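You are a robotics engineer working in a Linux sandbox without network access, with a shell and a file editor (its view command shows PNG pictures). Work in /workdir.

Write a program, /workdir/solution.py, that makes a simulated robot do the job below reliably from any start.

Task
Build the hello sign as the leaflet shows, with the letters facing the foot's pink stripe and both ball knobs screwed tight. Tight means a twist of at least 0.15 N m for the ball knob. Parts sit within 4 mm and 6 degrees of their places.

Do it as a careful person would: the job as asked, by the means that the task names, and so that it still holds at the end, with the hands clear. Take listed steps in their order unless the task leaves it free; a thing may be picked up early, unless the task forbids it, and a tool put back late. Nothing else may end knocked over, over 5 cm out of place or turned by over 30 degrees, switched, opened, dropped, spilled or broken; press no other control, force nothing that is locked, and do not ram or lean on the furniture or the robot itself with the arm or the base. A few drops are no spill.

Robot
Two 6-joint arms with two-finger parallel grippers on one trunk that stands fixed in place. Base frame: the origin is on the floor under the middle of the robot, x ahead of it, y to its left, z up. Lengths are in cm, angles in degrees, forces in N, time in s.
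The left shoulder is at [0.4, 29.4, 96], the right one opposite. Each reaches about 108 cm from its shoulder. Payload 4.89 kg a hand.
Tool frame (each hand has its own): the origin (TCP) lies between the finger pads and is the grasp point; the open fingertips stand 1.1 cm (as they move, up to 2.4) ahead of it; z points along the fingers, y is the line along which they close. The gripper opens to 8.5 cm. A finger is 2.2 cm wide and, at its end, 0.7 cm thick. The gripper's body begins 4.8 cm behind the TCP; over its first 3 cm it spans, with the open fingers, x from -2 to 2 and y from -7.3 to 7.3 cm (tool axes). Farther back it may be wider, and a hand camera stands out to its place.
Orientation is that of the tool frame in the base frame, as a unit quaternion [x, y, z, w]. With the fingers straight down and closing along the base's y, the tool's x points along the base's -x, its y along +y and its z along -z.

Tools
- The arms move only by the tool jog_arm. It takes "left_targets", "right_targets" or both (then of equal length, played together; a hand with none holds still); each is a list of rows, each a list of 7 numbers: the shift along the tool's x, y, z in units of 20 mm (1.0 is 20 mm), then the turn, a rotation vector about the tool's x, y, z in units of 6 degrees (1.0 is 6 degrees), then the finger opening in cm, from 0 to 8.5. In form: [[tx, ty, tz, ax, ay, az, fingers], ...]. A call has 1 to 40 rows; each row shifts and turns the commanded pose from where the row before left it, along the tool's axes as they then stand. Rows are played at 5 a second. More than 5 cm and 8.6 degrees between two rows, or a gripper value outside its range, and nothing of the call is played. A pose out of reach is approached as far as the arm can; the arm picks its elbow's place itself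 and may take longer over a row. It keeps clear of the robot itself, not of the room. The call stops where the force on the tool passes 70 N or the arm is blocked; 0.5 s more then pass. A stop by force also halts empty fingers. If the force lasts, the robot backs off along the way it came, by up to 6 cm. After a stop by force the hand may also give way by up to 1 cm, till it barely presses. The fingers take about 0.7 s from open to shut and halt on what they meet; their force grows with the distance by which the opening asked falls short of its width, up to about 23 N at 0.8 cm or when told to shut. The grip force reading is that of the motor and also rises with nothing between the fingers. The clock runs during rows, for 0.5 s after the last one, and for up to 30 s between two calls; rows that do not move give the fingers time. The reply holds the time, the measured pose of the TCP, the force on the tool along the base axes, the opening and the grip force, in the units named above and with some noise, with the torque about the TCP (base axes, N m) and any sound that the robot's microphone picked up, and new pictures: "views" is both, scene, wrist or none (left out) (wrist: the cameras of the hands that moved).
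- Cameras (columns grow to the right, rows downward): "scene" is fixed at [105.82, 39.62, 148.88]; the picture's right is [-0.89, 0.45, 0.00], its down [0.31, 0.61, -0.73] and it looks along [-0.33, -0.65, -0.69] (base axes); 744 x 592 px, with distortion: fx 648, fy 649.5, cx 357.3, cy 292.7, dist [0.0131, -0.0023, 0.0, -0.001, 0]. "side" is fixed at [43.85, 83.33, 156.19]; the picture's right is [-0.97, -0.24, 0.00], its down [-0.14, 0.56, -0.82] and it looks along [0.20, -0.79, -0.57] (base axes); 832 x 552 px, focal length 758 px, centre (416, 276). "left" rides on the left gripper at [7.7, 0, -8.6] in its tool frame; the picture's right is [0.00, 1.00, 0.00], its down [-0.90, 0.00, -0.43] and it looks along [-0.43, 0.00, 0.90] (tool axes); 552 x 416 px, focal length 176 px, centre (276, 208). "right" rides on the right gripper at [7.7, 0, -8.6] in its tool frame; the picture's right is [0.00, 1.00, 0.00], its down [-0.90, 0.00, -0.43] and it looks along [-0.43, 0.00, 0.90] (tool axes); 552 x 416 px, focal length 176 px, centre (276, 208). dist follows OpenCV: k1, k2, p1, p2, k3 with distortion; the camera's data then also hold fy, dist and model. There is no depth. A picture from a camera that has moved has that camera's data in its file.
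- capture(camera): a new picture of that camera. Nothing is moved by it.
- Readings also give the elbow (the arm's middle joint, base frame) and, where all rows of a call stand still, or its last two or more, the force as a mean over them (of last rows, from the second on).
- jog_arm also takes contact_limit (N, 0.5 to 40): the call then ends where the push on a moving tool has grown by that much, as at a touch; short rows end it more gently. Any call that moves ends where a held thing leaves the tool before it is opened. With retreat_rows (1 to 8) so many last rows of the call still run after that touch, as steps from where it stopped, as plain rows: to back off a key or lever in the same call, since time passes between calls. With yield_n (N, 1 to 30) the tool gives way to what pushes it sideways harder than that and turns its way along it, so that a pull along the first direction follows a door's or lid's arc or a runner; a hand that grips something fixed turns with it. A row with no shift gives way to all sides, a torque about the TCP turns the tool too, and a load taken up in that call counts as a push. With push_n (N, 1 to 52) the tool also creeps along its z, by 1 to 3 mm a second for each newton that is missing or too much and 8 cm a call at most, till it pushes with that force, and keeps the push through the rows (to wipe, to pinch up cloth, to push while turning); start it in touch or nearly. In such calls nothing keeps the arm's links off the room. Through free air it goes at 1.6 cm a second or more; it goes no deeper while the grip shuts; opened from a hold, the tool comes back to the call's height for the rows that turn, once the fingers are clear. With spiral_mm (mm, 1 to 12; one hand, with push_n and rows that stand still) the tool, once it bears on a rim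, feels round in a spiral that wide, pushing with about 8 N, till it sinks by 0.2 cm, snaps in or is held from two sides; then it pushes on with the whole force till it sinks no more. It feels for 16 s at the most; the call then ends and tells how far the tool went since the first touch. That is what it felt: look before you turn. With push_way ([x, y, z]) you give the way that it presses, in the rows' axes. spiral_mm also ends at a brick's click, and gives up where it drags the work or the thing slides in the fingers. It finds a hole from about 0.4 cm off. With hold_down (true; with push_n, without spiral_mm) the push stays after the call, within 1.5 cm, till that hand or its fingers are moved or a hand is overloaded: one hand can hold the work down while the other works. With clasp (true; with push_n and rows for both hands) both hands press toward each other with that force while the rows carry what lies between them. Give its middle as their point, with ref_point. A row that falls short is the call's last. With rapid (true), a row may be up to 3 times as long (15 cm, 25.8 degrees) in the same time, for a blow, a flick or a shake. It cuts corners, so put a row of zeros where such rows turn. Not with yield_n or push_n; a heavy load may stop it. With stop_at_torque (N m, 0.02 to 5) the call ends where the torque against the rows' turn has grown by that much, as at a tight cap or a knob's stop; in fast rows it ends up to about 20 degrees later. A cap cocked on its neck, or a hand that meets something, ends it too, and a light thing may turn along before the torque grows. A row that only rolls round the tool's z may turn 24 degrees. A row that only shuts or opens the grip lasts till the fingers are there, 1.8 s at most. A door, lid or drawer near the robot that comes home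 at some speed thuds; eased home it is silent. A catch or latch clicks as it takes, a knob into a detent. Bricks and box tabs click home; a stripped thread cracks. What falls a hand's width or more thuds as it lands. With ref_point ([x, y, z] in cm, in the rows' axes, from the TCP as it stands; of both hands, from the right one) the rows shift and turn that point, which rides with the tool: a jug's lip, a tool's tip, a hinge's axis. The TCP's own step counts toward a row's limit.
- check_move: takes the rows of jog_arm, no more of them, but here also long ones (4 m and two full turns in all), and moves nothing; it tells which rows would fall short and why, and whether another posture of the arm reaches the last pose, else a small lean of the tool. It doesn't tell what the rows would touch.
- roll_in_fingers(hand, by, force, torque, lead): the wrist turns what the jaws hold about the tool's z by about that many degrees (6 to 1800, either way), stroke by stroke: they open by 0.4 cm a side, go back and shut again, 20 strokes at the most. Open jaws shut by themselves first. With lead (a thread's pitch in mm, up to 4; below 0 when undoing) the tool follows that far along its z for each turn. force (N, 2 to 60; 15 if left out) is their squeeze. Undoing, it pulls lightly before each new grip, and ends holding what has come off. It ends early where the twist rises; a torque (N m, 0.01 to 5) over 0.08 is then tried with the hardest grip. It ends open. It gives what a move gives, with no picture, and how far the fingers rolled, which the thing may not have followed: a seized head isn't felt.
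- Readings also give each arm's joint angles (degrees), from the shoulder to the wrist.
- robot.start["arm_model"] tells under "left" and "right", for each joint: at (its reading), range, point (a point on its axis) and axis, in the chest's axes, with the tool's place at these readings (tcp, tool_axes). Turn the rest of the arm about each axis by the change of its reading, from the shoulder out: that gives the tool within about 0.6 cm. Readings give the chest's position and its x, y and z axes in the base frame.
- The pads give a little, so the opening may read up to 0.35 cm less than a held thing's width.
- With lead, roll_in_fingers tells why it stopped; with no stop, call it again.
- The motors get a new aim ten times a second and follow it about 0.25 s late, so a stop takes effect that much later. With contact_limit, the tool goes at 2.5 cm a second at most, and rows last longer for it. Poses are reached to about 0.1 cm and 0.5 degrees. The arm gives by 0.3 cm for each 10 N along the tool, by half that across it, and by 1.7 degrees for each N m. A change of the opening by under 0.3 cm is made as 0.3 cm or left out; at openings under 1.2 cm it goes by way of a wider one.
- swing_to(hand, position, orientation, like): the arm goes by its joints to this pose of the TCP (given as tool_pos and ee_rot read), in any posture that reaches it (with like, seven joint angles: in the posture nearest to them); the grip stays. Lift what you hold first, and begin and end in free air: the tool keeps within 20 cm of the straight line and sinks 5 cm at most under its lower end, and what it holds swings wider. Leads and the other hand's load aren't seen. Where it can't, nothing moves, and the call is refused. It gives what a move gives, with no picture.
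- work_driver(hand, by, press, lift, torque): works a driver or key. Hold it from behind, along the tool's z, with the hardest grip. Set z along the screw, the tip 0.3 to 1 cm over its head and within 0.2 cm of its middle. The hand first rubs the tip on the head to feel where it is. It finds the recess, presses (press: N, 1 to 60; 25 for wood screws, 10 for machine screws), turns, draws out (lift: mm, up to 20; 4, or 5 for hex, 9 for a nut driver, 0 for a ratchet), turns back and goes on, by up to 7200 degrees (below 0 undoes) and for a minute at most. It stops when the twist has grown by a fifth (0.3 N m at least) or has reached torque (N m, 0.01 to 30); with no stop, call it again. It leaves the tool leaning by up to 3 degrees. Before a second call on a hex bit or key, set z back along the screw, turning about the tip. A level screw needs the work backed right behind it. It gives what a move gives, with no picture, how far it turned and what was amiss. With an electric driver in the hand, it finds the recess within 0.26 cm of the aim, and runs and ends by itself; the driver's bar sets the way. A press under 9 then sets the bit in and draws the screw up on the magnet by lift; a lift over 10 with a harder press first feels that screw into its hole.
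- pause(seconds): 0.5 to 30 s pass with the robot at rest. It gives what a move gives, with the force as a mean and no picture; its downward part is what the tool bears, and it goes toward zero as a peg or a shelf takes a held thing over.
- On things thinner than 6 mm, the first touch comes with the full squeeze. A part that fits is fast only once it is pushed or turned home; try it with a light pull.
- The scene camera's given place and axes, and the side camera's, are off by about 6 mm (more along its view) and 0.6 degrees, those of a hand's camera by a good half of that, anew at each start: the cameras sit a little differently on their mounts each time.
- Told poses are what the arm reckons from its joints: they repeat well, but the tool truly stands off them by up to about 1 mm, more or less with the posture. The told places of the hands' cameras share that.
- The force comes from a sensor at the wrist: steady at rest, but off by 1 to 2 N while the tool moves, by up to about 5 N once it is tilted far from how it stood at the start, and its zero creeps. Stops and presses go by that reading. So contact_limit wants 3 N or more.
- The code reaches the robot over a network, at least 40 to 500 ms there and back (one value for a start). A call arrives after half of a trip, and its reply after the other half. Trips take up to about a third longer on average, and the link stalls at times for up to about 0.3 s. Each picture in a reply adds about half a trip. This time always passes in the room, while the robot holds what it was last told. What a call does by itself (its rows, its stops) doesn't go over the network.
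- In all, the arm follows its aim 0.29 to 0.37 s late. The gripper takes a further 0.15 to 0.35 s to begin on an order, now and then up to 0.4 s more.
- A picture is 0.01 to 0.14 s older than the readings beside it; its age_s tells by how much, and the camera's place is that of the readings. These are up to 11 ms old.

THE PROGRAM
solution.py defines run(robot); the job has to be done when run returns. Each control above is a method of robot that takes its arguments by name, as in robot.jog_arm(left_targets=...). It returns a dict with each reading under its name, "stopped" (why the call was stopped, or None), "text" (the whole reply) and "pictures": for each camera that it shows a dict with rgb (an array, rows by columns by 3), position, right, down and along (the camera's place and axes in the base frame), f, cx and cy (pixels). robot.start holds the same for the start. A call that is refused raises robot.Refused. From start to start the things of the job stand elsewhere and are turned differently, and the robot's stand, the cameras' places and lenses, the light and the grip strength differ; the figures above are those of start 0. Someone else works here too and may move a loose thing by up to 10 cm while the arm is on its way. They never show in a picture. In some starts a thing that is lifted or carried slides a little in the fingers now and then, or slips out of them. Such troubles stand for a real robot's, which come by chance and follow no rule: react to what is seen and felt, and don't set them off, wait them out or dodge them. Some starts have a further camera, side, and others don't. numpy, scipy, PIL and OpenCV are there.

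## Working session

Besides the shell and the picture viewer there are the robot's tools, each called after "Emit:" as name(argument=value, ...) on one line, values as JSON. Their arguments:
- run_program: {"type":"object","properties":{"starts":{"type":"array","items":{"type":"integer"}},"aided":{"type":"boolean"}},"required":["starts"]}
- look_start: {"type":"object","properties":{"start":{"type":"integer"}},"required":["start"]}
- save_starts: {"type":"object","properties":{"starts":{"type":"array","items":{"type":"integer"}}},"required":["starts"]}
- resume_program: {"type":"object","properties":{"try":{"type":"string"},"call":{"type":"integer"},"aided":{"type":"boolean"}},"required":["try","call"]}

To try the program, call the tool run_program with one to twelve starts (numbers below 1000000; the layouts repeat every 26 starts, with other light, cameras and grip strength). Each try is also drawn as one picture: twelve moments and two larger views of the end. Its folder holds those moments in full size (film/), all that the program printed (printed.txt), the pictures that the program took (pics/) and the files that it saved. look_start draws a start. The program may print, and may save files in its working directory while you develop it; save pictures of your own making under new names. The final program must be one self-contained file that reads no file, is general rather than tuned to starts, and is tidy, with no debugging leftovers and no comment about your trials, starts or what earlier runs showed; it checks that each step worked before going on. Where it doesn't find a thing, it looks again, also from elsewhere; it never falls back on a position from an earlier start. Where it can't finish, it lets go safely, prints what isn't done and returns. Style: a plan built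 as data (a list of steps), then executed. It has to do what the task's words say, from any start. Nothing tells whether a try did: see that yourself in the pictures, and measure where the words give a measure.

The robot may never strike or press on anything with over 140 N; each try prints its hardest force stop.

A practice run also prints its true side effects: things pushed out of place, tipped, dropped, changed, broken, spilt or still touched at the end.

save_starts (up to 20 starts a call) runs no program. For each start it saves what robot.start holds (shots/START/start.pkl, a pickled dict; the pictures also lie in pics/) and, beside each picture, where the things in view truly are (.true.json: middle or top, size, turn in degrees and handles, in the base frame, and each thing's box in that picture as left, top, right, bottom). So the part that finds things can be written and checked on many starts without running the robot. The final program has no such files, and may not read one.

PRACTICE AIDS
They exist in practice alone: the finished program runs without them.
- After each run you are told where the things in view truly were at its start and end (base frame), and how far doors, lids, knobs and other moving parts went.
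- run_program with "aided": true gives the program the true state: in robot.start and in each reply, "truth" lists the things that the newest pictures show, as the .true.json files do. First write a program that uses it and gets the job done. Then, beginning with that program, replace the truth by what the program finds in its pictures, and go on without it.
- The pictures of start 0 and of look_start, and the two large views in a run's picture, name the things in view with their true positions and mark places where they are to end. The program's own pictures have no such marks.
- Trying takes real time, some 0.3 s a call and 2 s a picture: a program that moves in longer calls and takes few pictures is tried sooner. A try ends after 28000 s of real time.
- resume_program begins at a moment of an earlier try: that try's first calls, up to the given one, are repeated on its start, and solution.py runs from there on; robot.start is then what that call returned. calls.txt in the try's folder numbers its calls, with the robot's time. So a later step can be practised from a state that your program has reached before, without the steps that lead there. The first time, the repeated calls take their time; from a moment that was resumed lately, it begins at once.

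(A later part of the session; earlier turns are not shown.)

```bash
cd /workdir && ls && ls dev && wc -l dev/* && cat dev/a_geom.py dev/b_arm.py
```

```text
dev
k0.py
lib.py
mk.sh
par.sh
pics
runs
sh.py
shots
solution.py
start0
t1.py
t10.py
t11.py
t2.py
t3.py
t3p.py
t4.py
t5.py
t6.py
t7.py
t8.py
t9.py
tr.py
v
a_geom.py
b_arm.py
c_kit.py
d_plan.py
e_arm.py
f_see.py
x1.py
x2.py
x3.py
x4.py
x5.py
x6.py
x7.py
x8.py
x9.py
x_base.py
x_lab.py
x_truth.py
  171 dev/a_geom.py
   96 dev/b_arm.py
  224 dev/c_kit.py
  219 dev/d_plan.py
   80 dev/e_arm.py
  355 dev/f_see.py
   24 dev/x1.py
   38 dev/x2.py
   26 dev/x3.py
   19 dev/x4.py
   27 dev/x5.py
   18 dev/x6.py
   13 dev/x7.py
    9 dev/x8.py
    5 dev/x9.py
   60 dev/x_base.py
   99 dev/x_lab.py
   28 dev/x_truth.py
 1511 total
"""Builds the HELLO sign.

Lengths are in cm and angles in degrees. A pose is a 4 x 4 matrix in the base frame.
"""
import functools
import itertools
from dataclasses import astuple, dataclass, field

import cv2
import numpy as np
from scipy.spatial import ConvexHull
from scipy.spatial.transform import Rotation


# ---------------------------------------------------------------- geometry

X, Y, Z = np.eye(3)


def unit(v):
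    v = np.asarray(v, float)
    return v / np.maximum(np.linalg.norm(v, axis=-1, keepdims=True), 1e-12)


def pose(place=(0, 0, 0), axes=None):
    place = np.asarray(place, float)
    axes = np.eye(3) if axes is None else np.asarray(axes, float)
    out = np.zeros(np.broadcast_shapes(place.shape[:-1], axes.shape[:-2]) + (4, 4))
    out[..., :3, :3], out[..., :3, 3], out[..., 3, 3] = axes, place, 1
    return out


def shift(x=0.0, y=0.0, z=0.0):
    return pose(np.stack(np.broadcast_arrays(x, y, z), -1))


def turn(axis, degrees):
    vectors = np.radians(np.asarray(degrees, float))[..., None] * unit(axis)
    axes = Rotation.from_rotvec(vectors.reshape(-1, 3)).as_matrix()
    return pose(axes=axes.reshape(vectors.shape + (3,)))


def aimed(place, z, y):
    """The pose at a place whose z is as given and whose y is as near as can be to the one given."""
    z = unit(z)
    x = unit(np.cross(y, z))
    return pose(place, np.stack(np.broadcast_arrays(x, np.cross(z, x), z), -1))


def inverse(frame):
    axes = np.swapaxes(frame[..., :3, :3], -1, -2)
    return pose(-(axes @ frame[..., :3, 3:])[..., 0], axes)


def carry(frame, points):
    return np.asarray(points, float) @ np.swapaxes(frame[..., :3, :3], -1, -2) + frame[..., None, :3, 3]


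def twisted(frame, twist):
    """The frame shifted and turned along its own axes by six numbers (cm, radians)."""
    return frame @ pose(twist[:3], Rotation.from_rotvec(twist[3:]).as_matrix())


def twist_between(a, b):
    step = inverse(a) @ b
    return np.r_[step[:3, 3], Rotation.from_matrix(step[:3, :3]).as_rotvec()]


def apart(a, b):
    """Distance (cm) and angle (degrees) between two poses."""
    twist = twist_between(a, b)
    return np.linalg.norm(twist[:3]), np.degrees(np.linalg.norm(twist[3:]))


def between(a, b, count):
    """Poses along the straight way from a (left out) to b."""
    share = np.arange(1, count + 1)[:, None] / count
    twist = twist_between(a, b)
    return a @ pose(share * twist[:3], Rotation.from_rotvec(share * twist[3:]).as_matrix())


def heading(direction):
    return np.degrees(np.arctan2(direction[1], direction[0]))


@dataclass
class Boxes:
    """Oriented boxes: their poses and half sizes."""
    frames: np.ndarray
    halves: np.ndarray

    @staticmethod
    def spanning(*spans):
        """Upright boxes, each given as (x0, x1, y0, y1, z0, z1)."""
        spans = np.array(spans, float).reshape(-1, 3, 2)
        return Boxes(pose(spans.mean(2)), np.abs(spans[..., 1] - spans[..., 0]) / 2)

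    @staticmethod
    def joined(groups):
        groups = [Boxes.spanning(), *groups]
        return Boxes(np.concatenate([g.frames for g in groups]), np.concatenate([g.halves for g in groups]))

    def at(self, frame):
        return Boxes(frame @ self.frames, self.halves)

    def grown(self, by):
        return Boxes(self.frames, np.maximum(self.halves + by, 1e-3))

    def only(self, which):
        return Boxes(self.frames[which], self.halves[which])

    def corners(self):
        signs = np.array(list(itertools.product((-1, 1), repeat=3)))
        return carry(self.frames, self.halves[:, None] * signs).reshape(-1, 3)

    def local(self, points):
        axes = self.frames[:, :3, :3]
        offsets = np.einsum("kij,ki->kj", axes, self.frames[:, :3, 3])
        flat = points.reshape(-1, 3) @ axes.transpose(1, 0, 2).reshape(3, -1)
        return flat.reshape(points.shape[:-1] + offsets.shape) - offsets

    def distances(self, points):
        """Distance from each point to each box; 0 inside."""
        beyond = np.maximum(np.abs(self.local(points)) - self.halves, 0)
        return np.sqrt(np.einsum("...i,...i->...", beyond, beyond))

    def hide(self, eye, points):
        """Which points have a box between them and the eye."""
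        start = self.local(eye)
        way = self.local(points) - start
        way = np.where(np.abs(way) < 1e-9, 1e-9, way)
        middle, spread = -start / way, self.halves / np.abs(way)
        enter, leave = (middle - spread).max(-1), (middle + spread).min(-1)
        return ((enter < leave) & (enter < 1) & (leave > 0)).any(-1)


def separation(frames_a, halves_a, frames_b, halves_b):
    """The widest gap between paired boxes along any separating axis; negative where they overlap."""
    back = np.swapaxes(frames_a[:, :3, :3], 1, 2)
    axes = back @ frames_b[:, :3, :3]
    offset = (back @ (frames_b[:, :3, 3:] - frames_a[:, :3, 3:]))[..., 0]
    size = np.abs(axes)
    gap_a = np.abs(offset) - halves_a - np.einsum("nij,nj->ni", size, halves_b)
    gap_b = np.abs(np.einsum("nij,ni->nj", axes, offset)) - halves_b - np.einsum("nij,ni->nj", size, halves_a)
    one, two = [1, 2, 0], [2, 0, 1]
    across = (np.abs(offset[:, two, None] * axes[:, one] - offset[:, one, None] * axes[:, two])
              - halves_a[:, one, None] * size[:, two] - halves_a[:, two, None] * size[:, one]
              - halves_b[:, None, one] * size[:, :, two] - halves_b[:, None, two] * size[:, :, one])
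    length = np.sqrt(np.maximum(1 - axes ** 2, 1e-12))
    gap_c = np.where(length > 0.05, across / length, -np.inf)
    return np.maximum(np.maximum(gap_a.max(1), gap_b.max(1)), gap_c.max((1, 2)))


def clearance(frames, halves, obstacles, enough):
    """For each of many sets of boxes, how far it stays from the obstacles, up to `enough`."""
    halves = np.broadcast_to(halves, frames.shape[:2] + (3,))
    result = np.full(len(frames), float(enough))
    if not frames.size or not len(obstacles.frames):
        return result
    centres, radii = frames[..., :3, 3], np.linalg.norm(halves, axis=-1)
    middle = centres.mean(1)
    extent = (np.linalg.norm(centres - middle[:, None], axis=-1) + radii).max(1)
    sets, others = np.nonzero(obstacles.distances(middle) < extent[:, None] + enough)
    for first in range(0, len(sets), 20000):
        n, k = sets[first:first + 20000], others[first:first + 20000]
        local = (centres[n] - obstacles.frames[k, None, :3, 3]) @ obstacles.frames[k, :3, :3]
        beyond = np.maximum(np.abs(local) - obstacles.halves[k, None], 0)
        pair, m = np.nonzero(np.einsum("...i,...i->...", beyond, beyond) < (radii[n] + enough) ** 2)
        n, k = n[pair], k[pair]
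        np.minimum.at(result, n, separation(frames[n, m], halves[n, m], obstacles.frames[k], obstacles.halves[k]))
    return result


# ---------------------------------------------------------------- the robot's build

UPPER_ARM, FOREARM, WRIST_ASIDE, WRIST_ON, HAND_LENGTH = 42.5, 39.2, 13.4, 10.0, 24.2
JOINT_LOW = np.array([-165, -90, 11, -60, 18, -173.5])
JOINT_HIGH = np.array([165, 105, 158, 268, 162, 173.5])
JOINT_SWEEP = np.radians([85, 85, 55, 30, 27, 12])
TOOL_AT_ZERO = pose(axes=[[-1, 0, 0], [0, 0, 1], [0, 1, 0]])
CAMERA_IN_TOOL = aimed((7.7, 0, -8.6), (-0.43, 0, 0.903), (-0.903, 0, -0.43))
WIDEST = 8.5
ARM_BALLS = [np.array(balls, float) for balls in (
    [(0, 13.8, z, 6.2) for z in (-27, -18, -9)] + [(0, 15, 0, 7.2), (0, 6, 0, 6.5), (0, 0, 0, 6.5)],
    [(0, 0.7, z, 4.7) for z in (-30, -25, -20, -15, -10, -5)] + [(0, y, 0, 4.7) for y in (-2, 3, 8)],
    [(x, 0, 0, 4.7) for x in (-12, -8, -4)],
    [(0, 0, z, 4.5) for z in (-26.3, -22, -18, -15)])]
ARM_RADII = np.concatenate(ARM_BALLS)[:, 3]
FOREARM_BALLS = slice(0, 15)
HAND_MARGINS = np.array([0.1] * 2 + [0.15] * 2 + [0.3] * 9)[:, None]


class Linkage:
    """One arm's kinematics, elbow up and wrist outward. The left arm is the right one's mirror image."""

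    def __init__(self, side, start):
        self.side = side
        self.base = np.add(start["chest position"], start["arm_model"][side]["point"][0])
        hand = 1 if side == "right" else -1
        self.mirror = pose(self.base, np.diag([1, hand, 1]))
        self.unmirror = np.diag([1.0, hand, 1, 1])

    def links(self, joints):
        """The frames of the turret, the elbow, the forearm's end and the wrist, and the tool's pose."""
        q = np.moveaxis(np.asarray(joints, float), -1, 0)
        turret = self.mirror @ turn(Z, q[0])
        elbow = turret @ turn(Y, q[1]) @ shift(z=UPPER_ARM)
        end = elbow @ turn(Y, q[2]) @ shift(z=FOREARM)
        wrist = end @ turn(Y, -q[3]) @ shift(WRIST_ON, WRIST_ASIDE)
        tool = wrist @ turn(X, -q[4]) @ turn(Y, q[5]) @ TOOL_AT_ZERO @ shift(z=HAND_LENGTH) @ self.unmirror
        return turret, elbow, end, wrist, tool

    def tool(self, joints):
        return self.links(joints)[-1]

    def solve(self, tools):
        """Joint angles for tool poses, and whether each pose is within reach."""
        local = inverse(self.mirror) @ tools @ self.unmirror
        wrist = local[..., :3, 3] - HAND_LENGTH * local[..., :3, 2]
        out = np.sqrt(np.maximum(wrist[..., 0] ** 2 + wrist[..., 1] ** 2 - WRIST_ASIDE ** 2, 1e-9))
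        swing = np.arctan2(wrist[..., 1], wrist[..., 0]) - np.arctan2(WRIST_ASIDE, out)
        m = turn(Z, -np.degrees(swing)) @ local @ inverse(TOOL_AT_ZERO)
        pitch = np.arctan2(-m[..., 0, 1], -m[..., 2, 1])
        bend = np.arccos(np.clip(m[..., 1, 1], -1, 1))
        roll = np.arctan2(-m[..., 1, 0], m[..., 1, 2])
        far, high = out - WRIST_ON * np.cos(pitch), wrist[..., 2] + WRIST_ON * np.sin(pitch)
        cosine = (far ** 2 + high ** 2 - UPPER_ARM ** 2 - FOREARM ** 2) / (2 * UPPER_ARM * FOREARM)
        elbow = np.arccos(np.clip(cosine, -1, 1))
        shoulder = np.arctan2(far, high) - np.arctan2(FOREARM * np.sin(elbow), UPPER_ARM + FOREARM * np.cos(elbow))
        joints = np.degrees(np.stack([swing, shoulder, elbow, shoulder + elbow - pitch, bend, roll], -1))
        joints[..., 3] = (joints[..., 3] + 76) % 360 - 76
        return joints, ((joints >= JOINT_LOW) & (joints <= JOINT_HIGH)).all(-1)

    def balls(self, links):
        """The middles of the balls that stand for the arm."""
        return np.concatenate([carry(frame, balls[:, :3]) for frame, balls in zip(links[1:], ARM_BALLS)], -2)

    def boxes(self, joints, gap):
        """The whole arm and its hand as boxes."""
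        links = self.links(joints)
        turret, elbow = links[0][:3, 3], links[1][:3, 3]
        upper_arm = np.linspace(turret, elbow, 6) + 13.8 * links[0][:3, 1]
        middles, radii = np.vstack([self.balls(links), upper_arm]), np.r_[ARM_RADII, [6.5] * 6]
        return Boxes.joined([Boxes(pose(middles), np.outer(radii, [0.9] * 3)),
                             hand_shape(round(float(gap), 1)).grown(0.1).at(links[-1])])


def fingertip(gap):
    """How far the fingertips stand ahead of the TCP at an opening."""
    return np.sqrt(5.7 ** 2 - (np.asarray(gap) / 2 - 0.55) ** 2) - 3.27


@functools.lru_cache(None)
def hand_shape(gap):
    """The hand as boxes in the tool frame; the pads come first."""
    tip, inner = float(fingertip(gap)), gap / 2
    spans = [(1.1, 0.7, 3.75, 0.0), (0.8, 1.25, 4.2, 0.7), (1.4, 3.1, 5.4, 3.8)]
    fingers = Boxes.spanning(*[(-x, x, side * inner, side * (inner + y), tip - back, tip - front)
                               for x, y, back, front in spans for side in (-1, 1)])
    ends = np.array([(0, inner + 2.5, tip - 5), (0, min(5.9 + 0.15 * gap, 6.6), -6.2 - 0.29 * gap)])
    ends = np.array([ends * (1, -1, 1), ends])
    along = ends[:, 1] - ends[:, 0]
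    levers = Boxes(aimed(ends.mean(1), along, X), np.tile([0.6, 1.4, np.linalg.norm(along[0]) / 2 + 0.5], (2, 1)))
    body = Boxes.spanning((-1.95, 1.95, -inner - 1.6, inner + 1.6, -6.5, tip - 4.1), (-2, 2, -6.4, 6.4, -9.7, -6.0),
                          (-3.75, 3.75, -3.9, 3.9, -14, -7.9), (-5.6, -3, -1.8, 1.8, -12, -8),
                          (3.7, 9.9, -1.3, 1.3, -12.4, -8.1))
    return Boxes.joined([fingers, levers, body])
```

```bash
cd /workdir && cat dev/c_kit.py dev/d_plan.py
```

```text
# ---------------------------------------------------------------- the kit

HUES = {  # how a colour differs from the table's: direction and its spread, least and most strength
    "table": (0, 999, -1, 0.14), "white": (-135, 45, 0.13, 0.75), "pale": (80, 45, 0.1, 0.55), "brown": (35, 30, 0.22, 1.15),
    "gold": (76, 19, 0.36, 9), "orange": (25, 19, 0.62, 9), "pink": (-37, 20, 0.38, 1.8), "red": (-10, 16, 0.75, 9),
    "teal": (-172, 19, 0.65, 9), "blue": (-130, 20, 0.5, 9), "purple": (-78, 21, 0.45, 9), "green": (160, 40, 0.2, 1.3)}
COLOURS = [*HUES, "bright", "dark"]


def slab(*span):
    return Boxes.spanning(span).corners()


def rings(place, *levels):
    """Points on circles round an upright line, each given by its height and radius."""
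    return np.vstack([place + Z * z + 1.01 * radius * turn(Z, np.arange(0, 360, 22.5))[:, :3, 0] for z, radius in levels])


class Look:
    """What a thing looks like: convex patches, each of one colour. The first one's is the thing's own."""

    def __init__(self, *patches):
        self.colour = COLOURS.index(patches[0][0])
        self.colours = np.array([COLOURS.index(colour) for colour, _ in patches])
        self.middles = np.array([points.mean(0) for _, points in patches])
        hulls = [ConvexHull(points) for _, points in patches]
        planes = [np.unique(hull.equations.round(5), axis=0) for hull in hulls]
        self.planes, self.firsts = np.vstack(planes), np.cumsum([0, *map(len, planes)])[:-1]
        samples = []
        for number, hull in enumerate(hulls):
            for face, corner in zip(*np.nonzero(hull.neighbors > np.arange(hull.nsimplex)[:, None])):
                normals = hull.equations[[face, hull.neighbors[face, corner]], :3]
                a, b = hull.points[np.delete(hull.simplices[face], corner)]
                count = int(min(np.linalg.norm(b - a) / 0.3, 40)) + 1
                if normals[0] @ normals[1] < 0.9999 and np.linalg.norm(b - a) > 0.06:
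                    samples += [(a + (b - a) * (n + 0.5) / count, (b - a) / count, normals, number) for n in range(count)]
        self.points, self.steps, self.normals, self.patches = map(np.array, zip(*samples))

    def outline(self, eye):
        """The samples that lie on the patches' outlines as seen from a place, and that the thing itself leaves free."""
        front = np.einsum("nki,ni->nk", self.normals, eye - self.points) > 0
        rim = np.flatnonzero(front[:, 0] != front[:, 1])
        slope = (self.points[rim] - eye) @ self.planes[:, :3].T
        share = -(self.planes @ (*eye, 1) + 0.004) / np.where(slope == 0, 1e-9, slope)
        enter = np.maximum.reduceat(np.where(slope < 0, share, -np.inf), self.firsts, 1)
        leave = np.minimum.reduceat(np.where(slope < 0, np.inf, share), self.firsts, 1)
        alike = self.colours[self.patches[rim], None] == self.colours
        return rim[~((enter < leave) & (leave > 0) & (alike | (enter < 1))).any(1)]


@dataclass
class Grasps:
    """Ways to hold a part: the tool's pose in the part's frame, the width held, and how little it is liked."""
    tools: np.ndarray
    widths: np.ndarray
    costs: np.ndarray

    @staticmethod
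    def joined(groups):
        return Grasps(*(np.concatenate(column) for column in zip(*map(astuple, groups))))


def pinches(points, across, width, inward, angles, beyond, cost=0.0):
    """Grasps that close along `across`, come along `inward` turned by each angle, and pass each point by `beyond`."""
    tools, costs = [], []
    for point, angle, side in itertools.product(points, angles, (1, -1)):
        way = turn(across, angle)[:3, :3] @ inward
        depth = beyond(angle) if callable(beyond) else beyond
        tools.append(aimed(point + way * (depth - fingertip(width)), way, side * across))
        costs.append(cost(angle) if callable(cost) else cost)
    return Grasps(np.array(tools), np.full(len(tools), width), np.array(costs, float))


def down_to(floor):
    """For slanted fingers, how far they may pass a point so that their lower corner ends `floor` beyond it."""
    return lambda angle: (floor - 1.1 * abs(np.sin(np.radians(angle)))) / max(np.cos(np.radians(angle)), 0.5)


def by_slant(per_degree, straight=0.0):
    return lambda angle: straight + per_degree * abs(angle)


@dataclass(eq=False)
class Kind:
    """A sort of thing.

    `alike` are the turns that leave it the same, `twins` those that leave its outline the same; `rests` are the ways
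    to set it down on the table, and `lies` the ways in which it may be found there.
    """
    name: str
    boxes: Boxes
    look: Look
    grasps: Grasps = None
    alike: np.ndarray = field(default_factory=lambda: np.eye(4)[None])
    twins: np.ndarray = field(default_factory=lambda: np.eye(4)[None])
    rests: tuple = ()
    lies: tuple = (np.eye(4),)

    def __post_init__(self):
        self.middle = self.boxes.frames[0, :3, 3]
        if self.grasps is not None:
            hands = [hand_shape(width + 0.2).at(tool) for tool, width in zip(self.grasps.tools, self.grasps.widths)]
            room = clearance(np.array([hand.frames for hand in hands]), np.array([hand.halves for hand in hands]),
                             self.boxes, 1)
            self.grasps = Grasps(*(column[room > 0.05] for column in astuple(self.grasps)))


SLANTS = (-60, -45, -30, -15, 0, 15, 30, 45, 60)
ANY_TURN = turn(Z, np.arange(0, 360, 15))
HALF_TURN = turn(Z, [0, 180])
FLIPS = np.concatenate([HALF_TURN, turn(X, 180) @ HALF_TURN])
TABLE_TOP = 74.0

TABLE = Kind("table", Boxes.spanning((0, 70, 0, 200, -5, 0)),
             Look(*[(colour, slab(0, 65, 0, 130, -0.01, 0)) for colour in ("table", "bright")]))

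BOARD = turn(Y, 30)
LEAFLET = Kind("leaflet", Boxes.spanning((-0.2, 6, -21.2, 21.2, 0, 30.2)).at(BOARD),
               Look(("white", carry(BOARD, slab(0, 0.05, -21, 21, 0, 29.7)))))

FOOT = Kind(
    "foot", Boxes.spanning((-10, 10, -4, 4, 0, 4)),
    Look(("white", slab(-10, 10, -4, 4, 0, 4)), ("bright", slab(-10, 10, -4, 4, 3.99, 4.01)),
         ("pink", slab(-6, 6, -4.02, -4, 1.65, 2.35)),
         *[("dark", slab(x - 1.03, x + 1.03, -1.23, 1.23, 4.01, 4.02)) for x in (-4, 4)],
         *[("dark", rings((x, y, 0), (4.01, 0.34), (4.02, 0.34))) for x, y in ((-8, 2.1), (-8, -2.1), (8, 0))]),
    twins=HALF_TURN)

BLOCK = Kind(
    "tulip block", Boxes.spanning((-10.8, 10.8, -2.5, 2.5, 0, 3.2)),
    Look(("pale", slab(-10.8, 10.8, -2.5, 2.5, 0, 3.2)), ("bright", slab(-10.8, 10.8, -2.5, 2.5, 3.19, 3.21))),
    alike=HALF_TURN)

HOLDER = Kind(
    "tile holder", Boxes.spanning((-11, 11, -4.4, 4.4, 0, 1.0), *[
        (x - 1.0, x + 1.0, y - 0.6, y + 0.6, 1.0, 2.3) for x in np.arange(-2, 3) * 4.6 for y in (-3.8, 3.8)]),
    Look(("pale", slab(-11, 11, -4.4, 4.4, 0, 1.0)), ("bright", slab(-11, 11, -4.4, 4.4, 0.99, 1.01))),
    alike=HALF_TURN)

POST = Kind(
    "post", Boxes.spanning((-1, 1, -1.2, 1.2, 0, 22.5), (-0.6, -0.1, -0.25, 0.25, 22.5, 24.7)),
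    Look(("brown", slab(-1, 1, -1.2, 1.2, 0, 22.5)), ("gold", rings((-0.35, 0, 0), (22.5, 0.26), (24.6, 0.26)))),
    Grasps.joined(
        [pinches([(0, 0, z)], X, 2.0, side * Y, SLANTS, down_to(0.95), abs(z - 14) / 12)
         for z in (6, 10, 14, 17, 20) for side in (1, -1)]
        + [pinches([(0, 0, z)], Y, 2.4, side * X, SLANTS, down_to(0.75), abs(z - 14) / 12)
           for z in (10, 14, 19) for side in (1, -1)]
        + [pinches([(0, 0, 21.3)], Y, 2.4, -Z, (-30, -15, 0, 15, 30), 0.5)]),
    twins=shift(z=11.25) @ FLIPS @ shift(z=-11.25), rests=(shift(z=1.2) @ turn(X, 90) @ shift(z=-12),),
    lies=(shift(z=1.2) @ turn(X, 90) @ shift(z=-11.25), shift(z=1) @ turn(Y, 90) @ shift(z=-11.25)))

TILE_RESTS = (shift(z=1.9), shift(z=0.6) @ turn(X, -90))
TILE_GRASPS = Grasps.joined(
    [pinches([(0, -0.1, 0.6)], Y, 1.4, -Z, SLANTS, by_slant(-0.015, 1.0), by_slant(0.03)),
     pinches([(0, -0.1, -0.6)], Y, 1.4, Z, SLANTS, by_slant(-0.015, 1.0), 1.0),
     pinches([(1.0, -0.1, 0)], Y, 1.4, -X, (-45, -30, 0, 30, 45), 0.7, 1.0),
     pinches([(-1.0, -0.1, 0)], Y, 1.4, X, (-45, -30, 0, 30, 45), 0.7, 1.0),
     pinches([(0, 0, 0)], X, 7.4, Y, SLANTS, down_to(0.45), 1.5),
     pinches([(0, 0, 0)], X, 7.4, -Y, SLANTS, down_to(0.45), 1.5),
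     pinches([(0, 0, 0)], X, 7.4, -Z, (-15, 0, 15), 0.3, 1.5),
     pinches([(0, 0, 0)], Z, 3.8, Y, (-45, -30, 0, 30, 45), down_to(0.45), 1.0),
     pinches([(0, 0, 0)], Z, 3.8, -Y, (-45, -30, 0, 30, 45), down_to(0.45), 1.0)])


def tile(letter, colour, strokes, symmetric=False):
    """A letter tile; each stroke of its letter is given as (x0, x1, z0, z1)."""
    return Kind(
        f"letter {letter}", Boxes.spanning((-2.9, 2.9, -0.8, 0.6, -1.9, 1.9), (-3.7, 3.7, -0.33, 0.33, -1.9, 1.9)),
        Look((colour, slab(-2.9, 2.9, -0.6, 0.6, -1.9, 1.9)), (colour, slab(-3.7, 3.7, -0.33, 0.33, -1.9, 1.9)),
             *[("white", slab(x0, x1, -0.8, -0.6, z0, z1)) for x0, x1, z0, z1 in strokes]),
        TILE_GRASPS, twins=HALF_TURN if symmetric else FLIPS, rests=TILE_RESTS,
        lies=tuple(shift(z=z) @ rest for z in (0, 1) for rest in TILE_RESTS))


STEM, BASE = (-1.05, -0.45, -1.3, 1.3), (-1.05, 1.05, -1.3, -0.7)
TILE_H = tile("H", "pink", [STEM, (0.45, 1.05, -1.3, 1.3), (-0.5, 0.5, -0.3, 0.3)], symmetric=True)
TILE_E = tile("E", "teal", [STEM, BASE, (-1.05, 1.05, 0.7, 1.3), (-0.5, 0.8, -0.3, 0.3)])
TILE_L = tile("L", "blue", [STEM, BASE])
TILE_O = tile("O", "orange", [(-1.1, -0.6, -0.8, 0.8), (0.6, 1.1, -0.8, 0.8), (-0.7, 0.7, 0.75, 1.25),
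                              (-0.7, 0.7, -1.25, -0.75)], symmetric=True)

RAIL = Kind(
    "rail", Boxes.spanning((-6, 6, -1.3, 1.3, -0.6, 0.6)),
    Look(("brown", slab(-6, 6, -1.3, 1.3, -0.6, 0.6)), ("dark", slab(-0.62, 0.62, -0.5, 0.5, 0.6, 0.61)),
         *[("dark", rings((x, 0, 0), (0.6, 0.35), (0.61, 0.35))) for x in (-4.35, 4.35)]),
    Grasps.joined([pinches([(x, 0, 0)], Y, 2.6, -Z, SLANTS[1:-1], down_to(0.4), by_slant(0.02, abs(x) / 3))
                   for x in (-4.5, -2.5, 0, 2.5, 4.5)]),
    alike=HALF_TURN, rests=(shift(z=0.6),), lies=(shift(z=0.6), shift(z=1.3) @ turn(X, 90)))

KNOB_RESTS = (shift(z=1.35) @ turn(Y, -75), shift(z=1.9))
KNOB = Kind(
    "knob", Boxes.spanning((-1.1, 1.1, -1.1, 1.1, -1.1, 1.1), (-0.8, 0.8, -0.8, 0.8, -1.9, 0)),
    Look(("gold", rings(0, *[(1.35 * np.sin(a), 1.35 * np.cos(a)) for a in np.radians(np.arange(-60, 81, 20))])),
         ("gold", rings(0, (-1.9, 0.9), (-0.9, 0.9)))),
    Grasps.joined([pinches([(0, 0, 0)], Y, 2.7, -Z, np.arange(0, 76, 12.5), 0.6)]
                  + [pinches([(0, 0, 0)], unit(Y + skew * Z), 2.7, unit(skew * Y - Z), (50, 75), 0.6, 0.8)
                     for skew in (-0.2, 0.2)]),
    alike=ANY_TURN, twins=turn(KNOB_RESTS[0][2, :3], np.arange(0, 360, 30)), rests=KNOB_RESTS, lies=KNOB_RESTS)

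LOBE = np.vstack([carry(shift(0.8, 0, 3.5) @ turn(X, 90), rings(0, (-0.6, 1), (0.6, 1))), slab(0, 0.2, -0.6, 0.6, 1.3, 2)])
HEART = Kind(
    "heart", Boxes.spanning((-1.8, 1.8, -0.6, 0.6, 1.1, 4.5), (-0.6, 0.6, -0.5, 0.5, 0, 1.1)),
    Look(("red", LOBE), ("red", LOBE * (-1, 1, 1)), ("red", slab(-1.1, 1.1, -0.8, 0.8, 1.1, 1.3))),
    Grasps.joined([pinches([(0, 0, 3.2)], Y, 1.2, -Z, SLANTS, 0.7, by_slant(0.02)),
                   pinches([(0, 0, 3.4)], X, 3.6, -Z, SLANTS, 0.7, 1.0)]),
    alike=HALF_TURN, lies=(shift(z=2.1), shift(z=0.7) @ turn(X, 90) @ shift(z=-3)))


def tulip(name, colour, length):
    head = length - 1.2
    return Kind(
        f"{name} tulip", Boxes.spanning((-1.2, 1.2, -1.2, 1.2, head - 1.2, length), (-0.3, 0.3, -0.3, 0.3, 0, head)),
        Look((colour, rings(Z * length, (-3.1, 0.35), (-2.35, 0.95), (-1.3, 1.05), (0, 0.85))),
             ("green", rings(0, (0, 0.3), (length - 3.1, 0.3)))),
        Grasps.joined([pinches([(0, 0, head - 3.9)], Y, 0.6, -Z, (-75, -60, -45, 45, 60, 75), 0.8),
                       pinches([(0, 0, head)], Y, 2.4, -Z, SLANTS, 0.8, 1.5)]),
        alike=ANY_TURN,
        lies=(shift(z=0.6), shift(z=1.2) @ turn(Y, 90 - np.degrees(0.9 / head)) @ shift(z=-head)))


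TULIPS = RED_TULIP, PURPLE_TULIP, YELLOW_TULIP = (
    tulip("red", "red", 15.4), tulip("purple", "purple", 12.9), tulip("yellow", "gold", 10.4))


# ---------------------------------------------------------------- planning

PLAY = 1.2          # the fingers open this much wider than what they take
RUN_IN = 4.5        # length of the straight way in to a grasp and out of it
ROOMY = 1.5         # clearance that is kept in free travel
REGRASP = 6.0       # cost of setting a part down and taking it anew


@dataclass
class Stance:
    """A pose in which a part stands by itself, and how far it has to rise to come free."""
    pose: np.ndarray
    rise: float = 1.0
    cost: float = 0.0


class Planner:
    def __init__(self, linkage):
        self.linkage = linkage
        self.random = np.random.default_rng(1)

    def slack(self, joints, gap, obstacles, load=None, enough=ROOMY):
        """How much room each posture leaves round the arm, the hand and what it holds, up to `enough`."""
        links = self.linkage.links(joints)
        tools, balls = links[-1], self.linkage.balls(links)
        hand = hand_shape(round(float(gap), 1)).grown(HAND_MARGINS)
        boxes = hand if load is None else Boxes.joined([hand, load])
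        room = clearance(tools[:, None] @ boxes.frames, boxes.halves, obstacles, enough)
        room = np.minimum(room, (obstacles.distances(balls).min(-1) - ARM_RADII).min(-1) - 0.5)
        own = boxes.distances(carry(inverse(tools), balls[:, FOREARM_BALLS])).min(-1)
        return np.minimum(room, (own - ARM_RADII[FOREARM_BALLS]).min(-1) - 1.5)

    def strain(self, joints):
        """How awkward postures are: stretched out, or near a wrist's limit."""
        return (np.maximum(30 - joints[..., 2], 0) / 15 + np.maximum(np.abs(joints[..., 4] - 90) - 45, 0) / 25
                + np.maximum(np.abs(joints[..., 5]) - 150, 0) / 20)

    def rate(self, tools, widths, openings, rise, obstacles):
        """The cost of having the hand at each pose: it comes in open, shuts and rises. Infinite where it cannot."""
        stops = np.array([tools, tools @ shift(z=-RUN_IN / 2), tools @ shift(z=-RUN_IN), shift(z=rise) @ tools])
        joints, reached = self.linkage.solve(stops)
        fine = reached.all(0) & (np.abs(joints - joints[0]).max((0, 2)) < 70)
        room = np.where(fine, ROOMY, -1.0)
        for stop, gaps in ((0, openings), (2, openings), (1, openings), (0, widths), (3, widths)):
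            for gap in np.unique(gaps[room > 0]):
                some = np.flatnonzero((gaps == gap) & (room > 0))
                room[some] = np.minimum(room[some], self.slack(joints[stop, some], gap, obstacles, enough=1.0))
        slant = np.degrees(np.arccos(np.clip(-tools[:, 2, 2], -1, 1)))
        cost = self.strain(joints[0]) + (slant / 55) ** 2 + 1.5 * (1 - room) ** 2
        return np.where(room > 0, cost, np.inf)

    def path(self, start, goal, gap, obstacles, load=None, allowed=None):
        """Postures that lead from one to another clear of everything, or None. `allowed` vets the tool's poses."""
        ends = np.array([start, goal])
        for roomy, growth, rounds in ((3.0, 0.12, 16), (1.6, 0.05, 30), (0.8, 0.01, 80)):
            spare = np.minimum(self.slack(ends, gap, obstacles, load, roomy), roomy) - 0.1

            def free(joints):
                away = np.linalg.norm((joints[:, None] - ends) * JOINT_SWEEP, axis=-1)
                needed = np.minimum((spare + growth * away).min(1), roomy - 0.1)
                fine = self.slack(joints, gap, obstacles, load, roomy) >= needed
                return fine if allowed is None else fine & allowed(self.linkage.tool(joints))

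            way = self.connect(ends, free, rounds)
            if way is not None:
                return self.shortened(way, free)
        return None

    @staticmethod
    def advance(starts, goals, free, stride=1.0):
        """The share of each straight way that is free."""
        counts = (np.linalg.norm((goals - starts) * JOINT_SWEEP, axis=-1) / stride).astype(int) + 1
        done, going = np.zeros(len(starts), int), np.arange(len(starts))
        while len(going):
            steps = np.minimum(done[going, None] + np.arange(1, max(64 // len(going), 6) + 1), counts[going, None])
            joints = starts[going, None] + (steps / counts[going, None])[..., None] * (goals - starts)[going, None]
            fine = np.logical_and.accumulate(free(joints.reshape(-1, 6)).reshape(steps.shape), 1)
            done[going] = np.maximum(done[going], (steps * fine).max(1))
            going = going[fine[:, -1] & (done[going] < counts[going])]
        return done / counts

    def connect(self, ends, free, rounds):
        """Grows a tree of free ways from each end till the two meet."""
        nodes, parents, sides = ends, np.array([-1, -1]), np.array([0, 1])

        def grow(side, targets):
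            nonlocal nodes, parents, sides
            own = np.flatnonzero(sides == side)
            near = own[np.linalg.norm((nodes[own] - targets[:, None]) * JOINT_SWEEP, axis=-1).argmin(1)]
            share = self.advance(nodes[near], targets, free)
            kept = np.flatnonzero(share > 0)
            reached = nodes[near] + share[:, None] * (targets - nodes[near])
            nodes, parents = np.vstack([nodes, reached[kept]]), np.r_[parents, near[kept]]
            sides = np.r_[sides, np.full(len(kept), side)]
            return len(nodes) - len(kept) + np.arange(len(kept)), kept, share[kept]

        def lineage(node):
            return [] if node < 0 else [nodes[node], *lineage(parents[node])]

        fresh = np.array([1])
        for number in range(rounds):
            side = number % 2
            if len(fresh):
                added, kept, share = grow(side, nodes[fresh])
                if (share == 1).any():
                    ways = [np.array(lineage(a)[:0:-1] + lineage(b))
                            for a, b in zip(added[share == 1], fresh[kept[share == 1]])]
                    way = min(ways, key=lambda w: np.linalg.norm(np.diff(w, axis=0) * JOINT_SWEEP, axis=-1).sum())
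                    return way[::-1] if side else way
            fresh = grow(side, self.detours(nodes[sides == side], nodes[sides != side]))[0]
        return None

    def detours(self, near, far, count=20):
        """Random postures round and above some others, some of them part of the way to further ones."""
        near, far = self.random.choice(near, count), self.random.choice(far, count)
        tools = self.linkage.tool(near + np.clip(self.random.uniform(-1, 0.7, (count, 1)), 0, 1) * (far - near))
        spread = self.random.uniform(3, 16, (count, 1))
        step = spread * (self.random.uniform(0, 1, (count, 1)) * Z + self.random.normal(0, 0.4, (count, 3))
                         - self.random.uniform(0, 0.5, (count, 1)) * tools[:, :3, 2])
        sway = Rotation.from_rotvec(spread / 70 * self.random.normal(0, 1, (count, 3))).as_matrix()
        joints, reached = self.linkage.solve(pose(step) @ tools @ pose(axes=sway))
        return np.vstack([joints[reached], far[:1]])

    def shortened(self, way, free):
        """Cuts the corners of a way where that is free."""
        for _ in range(2 if len(way) > 2 else 0):
            dense = np.vstack([np.linspace(a, b, 3, endpoint=False) for a, b in zip(way, way[1:])] + [way[-1:]])[::-1]
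            kept = [0]
            while kept[-1] < len(dense) - 1:
                later = dense[kept[-1] + 1:]
                share = self.advance(np.broadcast_to(dense[kept[-1]], later.shape), later, free)
                kept.append(kept[-1] + 1 + np.flatnonzero(share == 1).max(initial=0))
            way = dense[kept]
        return way

    def prices(self, kind, stances, obstacles, wanted=None, leaning=False):
        """For each stance and grasp, the least cost over the part's like poses, and the pose that has it."""
        grasps = kind.grasps
        likes, extra = kind.alike, np.zeros(len(kind.alike))
        poses = np.array([stance.pose for stance in stances])[:, None] @ likes
        if leaning:
            poses, extra = leant(kind, stances[0].pose)
        tools = poses[:, :, None] @ grasps.tools
        worth = tools[..., 2, 2] < 0.1
        if wanted is not None:
            worth &= wanted
        stance, like, grasp = np.nonzero(worth)
        rises = np.array([s.rise for s in stances])[stance]
        openings = np.minimum(grasps.widths[grasp] + PLAY + extra[like], WIDEST)
        table = np.full(worth.shape, np.inf)
        table[worth] = (self.rate(tools[worth], grasps.widths[grasp], openings, rises, obstacles)
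                        + 3 * extra[like] + np.array([s.cost for s in stances])[stance])
        best = table.argmin(1)
        return table.min(1), np.take_along_axis(poses, best[..., None, None], 1), extra[best]

    def moves(self, kind, start, goals, stopovers, now, then=None):
        """Next moves that lead a part to one of its goals, the best first.

        `stopovers` gives the stances where it may be set down on the way. The last move is made among the
        obstacles `then`, all before it among those of `now`.
        """
        grasps = kind.grasps
        placing, place_poses, _ = self.prices(kind, goals, then or now)
        placing = placing + grasps.costs
        finish = placing.min(0)
        if not np.isfinite(finish).any():
            return []
        taking, take_poses, _ = self.prices(kind, [start], then or now, np.isfinite(finish))
        moves = [Move(taking[0, g] + finish[g], g, take_poses[0, g], 0.0, goals[k], place_poses[k, g], True)
                 for g, k in enumerate(placing.argmin(0)) if np.isfinite(taking[0, g] + finish[g])]
        if min((move.cost for move in moves), default=np.inf) > REGRASP:
            moves += self.moves_by_way_of(kind, start, stopovers(), finish, now, then)
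        return sorted(moves, key=lambda move: move.cost)

    def moves_by_way_of(self, kind, start, stances, finish, now, then):
        if not stances:
            return []
        taking, take_poses, wider = (column[0] for column in self.prices(kind, [start], now, leaning=True))
        if not np.isfinite(taking).any():
            return []
        carrying = 0.3 * kind.grasps.costs
        setting, set_poses, _ = self.prices(kind, stances, now, np.isfinite(taking) | np.isfinite(finish))
        last = setting if then is None else self.prices(kind, stances, then, np.isfinite(finish))[0]
        onward = (last + finish).min(1)
        if not np.isfinite(taking + setting + onward[:, None]).any():
            setting, set_poses, _ = self.prices(kind, stances, now)
            for _ in range(2):
                via = (setting + carrying + REGRASP + onward[:, None]).min(0)
                onward = np.minimum(onward, (setting + via).min(1))
        total = taking + carrying + setting + REGRASP + onward[:, None]
        return [Move(total[k, g], g, take_poses[g], wider[g], stances[k], set_poses[k, g], False)
                for k, g in zip(*np.unravel_index(np.argsort(total, axis=None)[:40], total.shape))
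                if np.isfinite(total[k, g])]


@dataclass
class Move:
    """Taking a part with one grasp and setting it somewhere."""
    cost: float
    grasp: int
    source: np.ndarray
    wider: float
    stance: Stance
    target: np.ndarray
    last: bool


def leant(kind, lying):
    """Poses that a part takes on when leaning fingers shut on it, and how much wider they have to open for that."""
    poses, wider = list(lying @ kind.alike), [0.0] * len(kind.alike)
    if kind is POST and abs(lying[2, 2]) < 0.5:
        for angle in (-24, -16, -8, 8, 16, 24):
            rolled = lying @ turn(Z, angle)
            upward = max((side * rolled[:3, axis] for axis in (0, 1) for side in (1, -1)), key=lambda way: way[2])
            poses.append(pose(upward * abs(angle) / 26) @ rolled)
            wider.append(round(abs(angle) / 50, 1))
    return np.array(poses)[None], np.array(wider)
```

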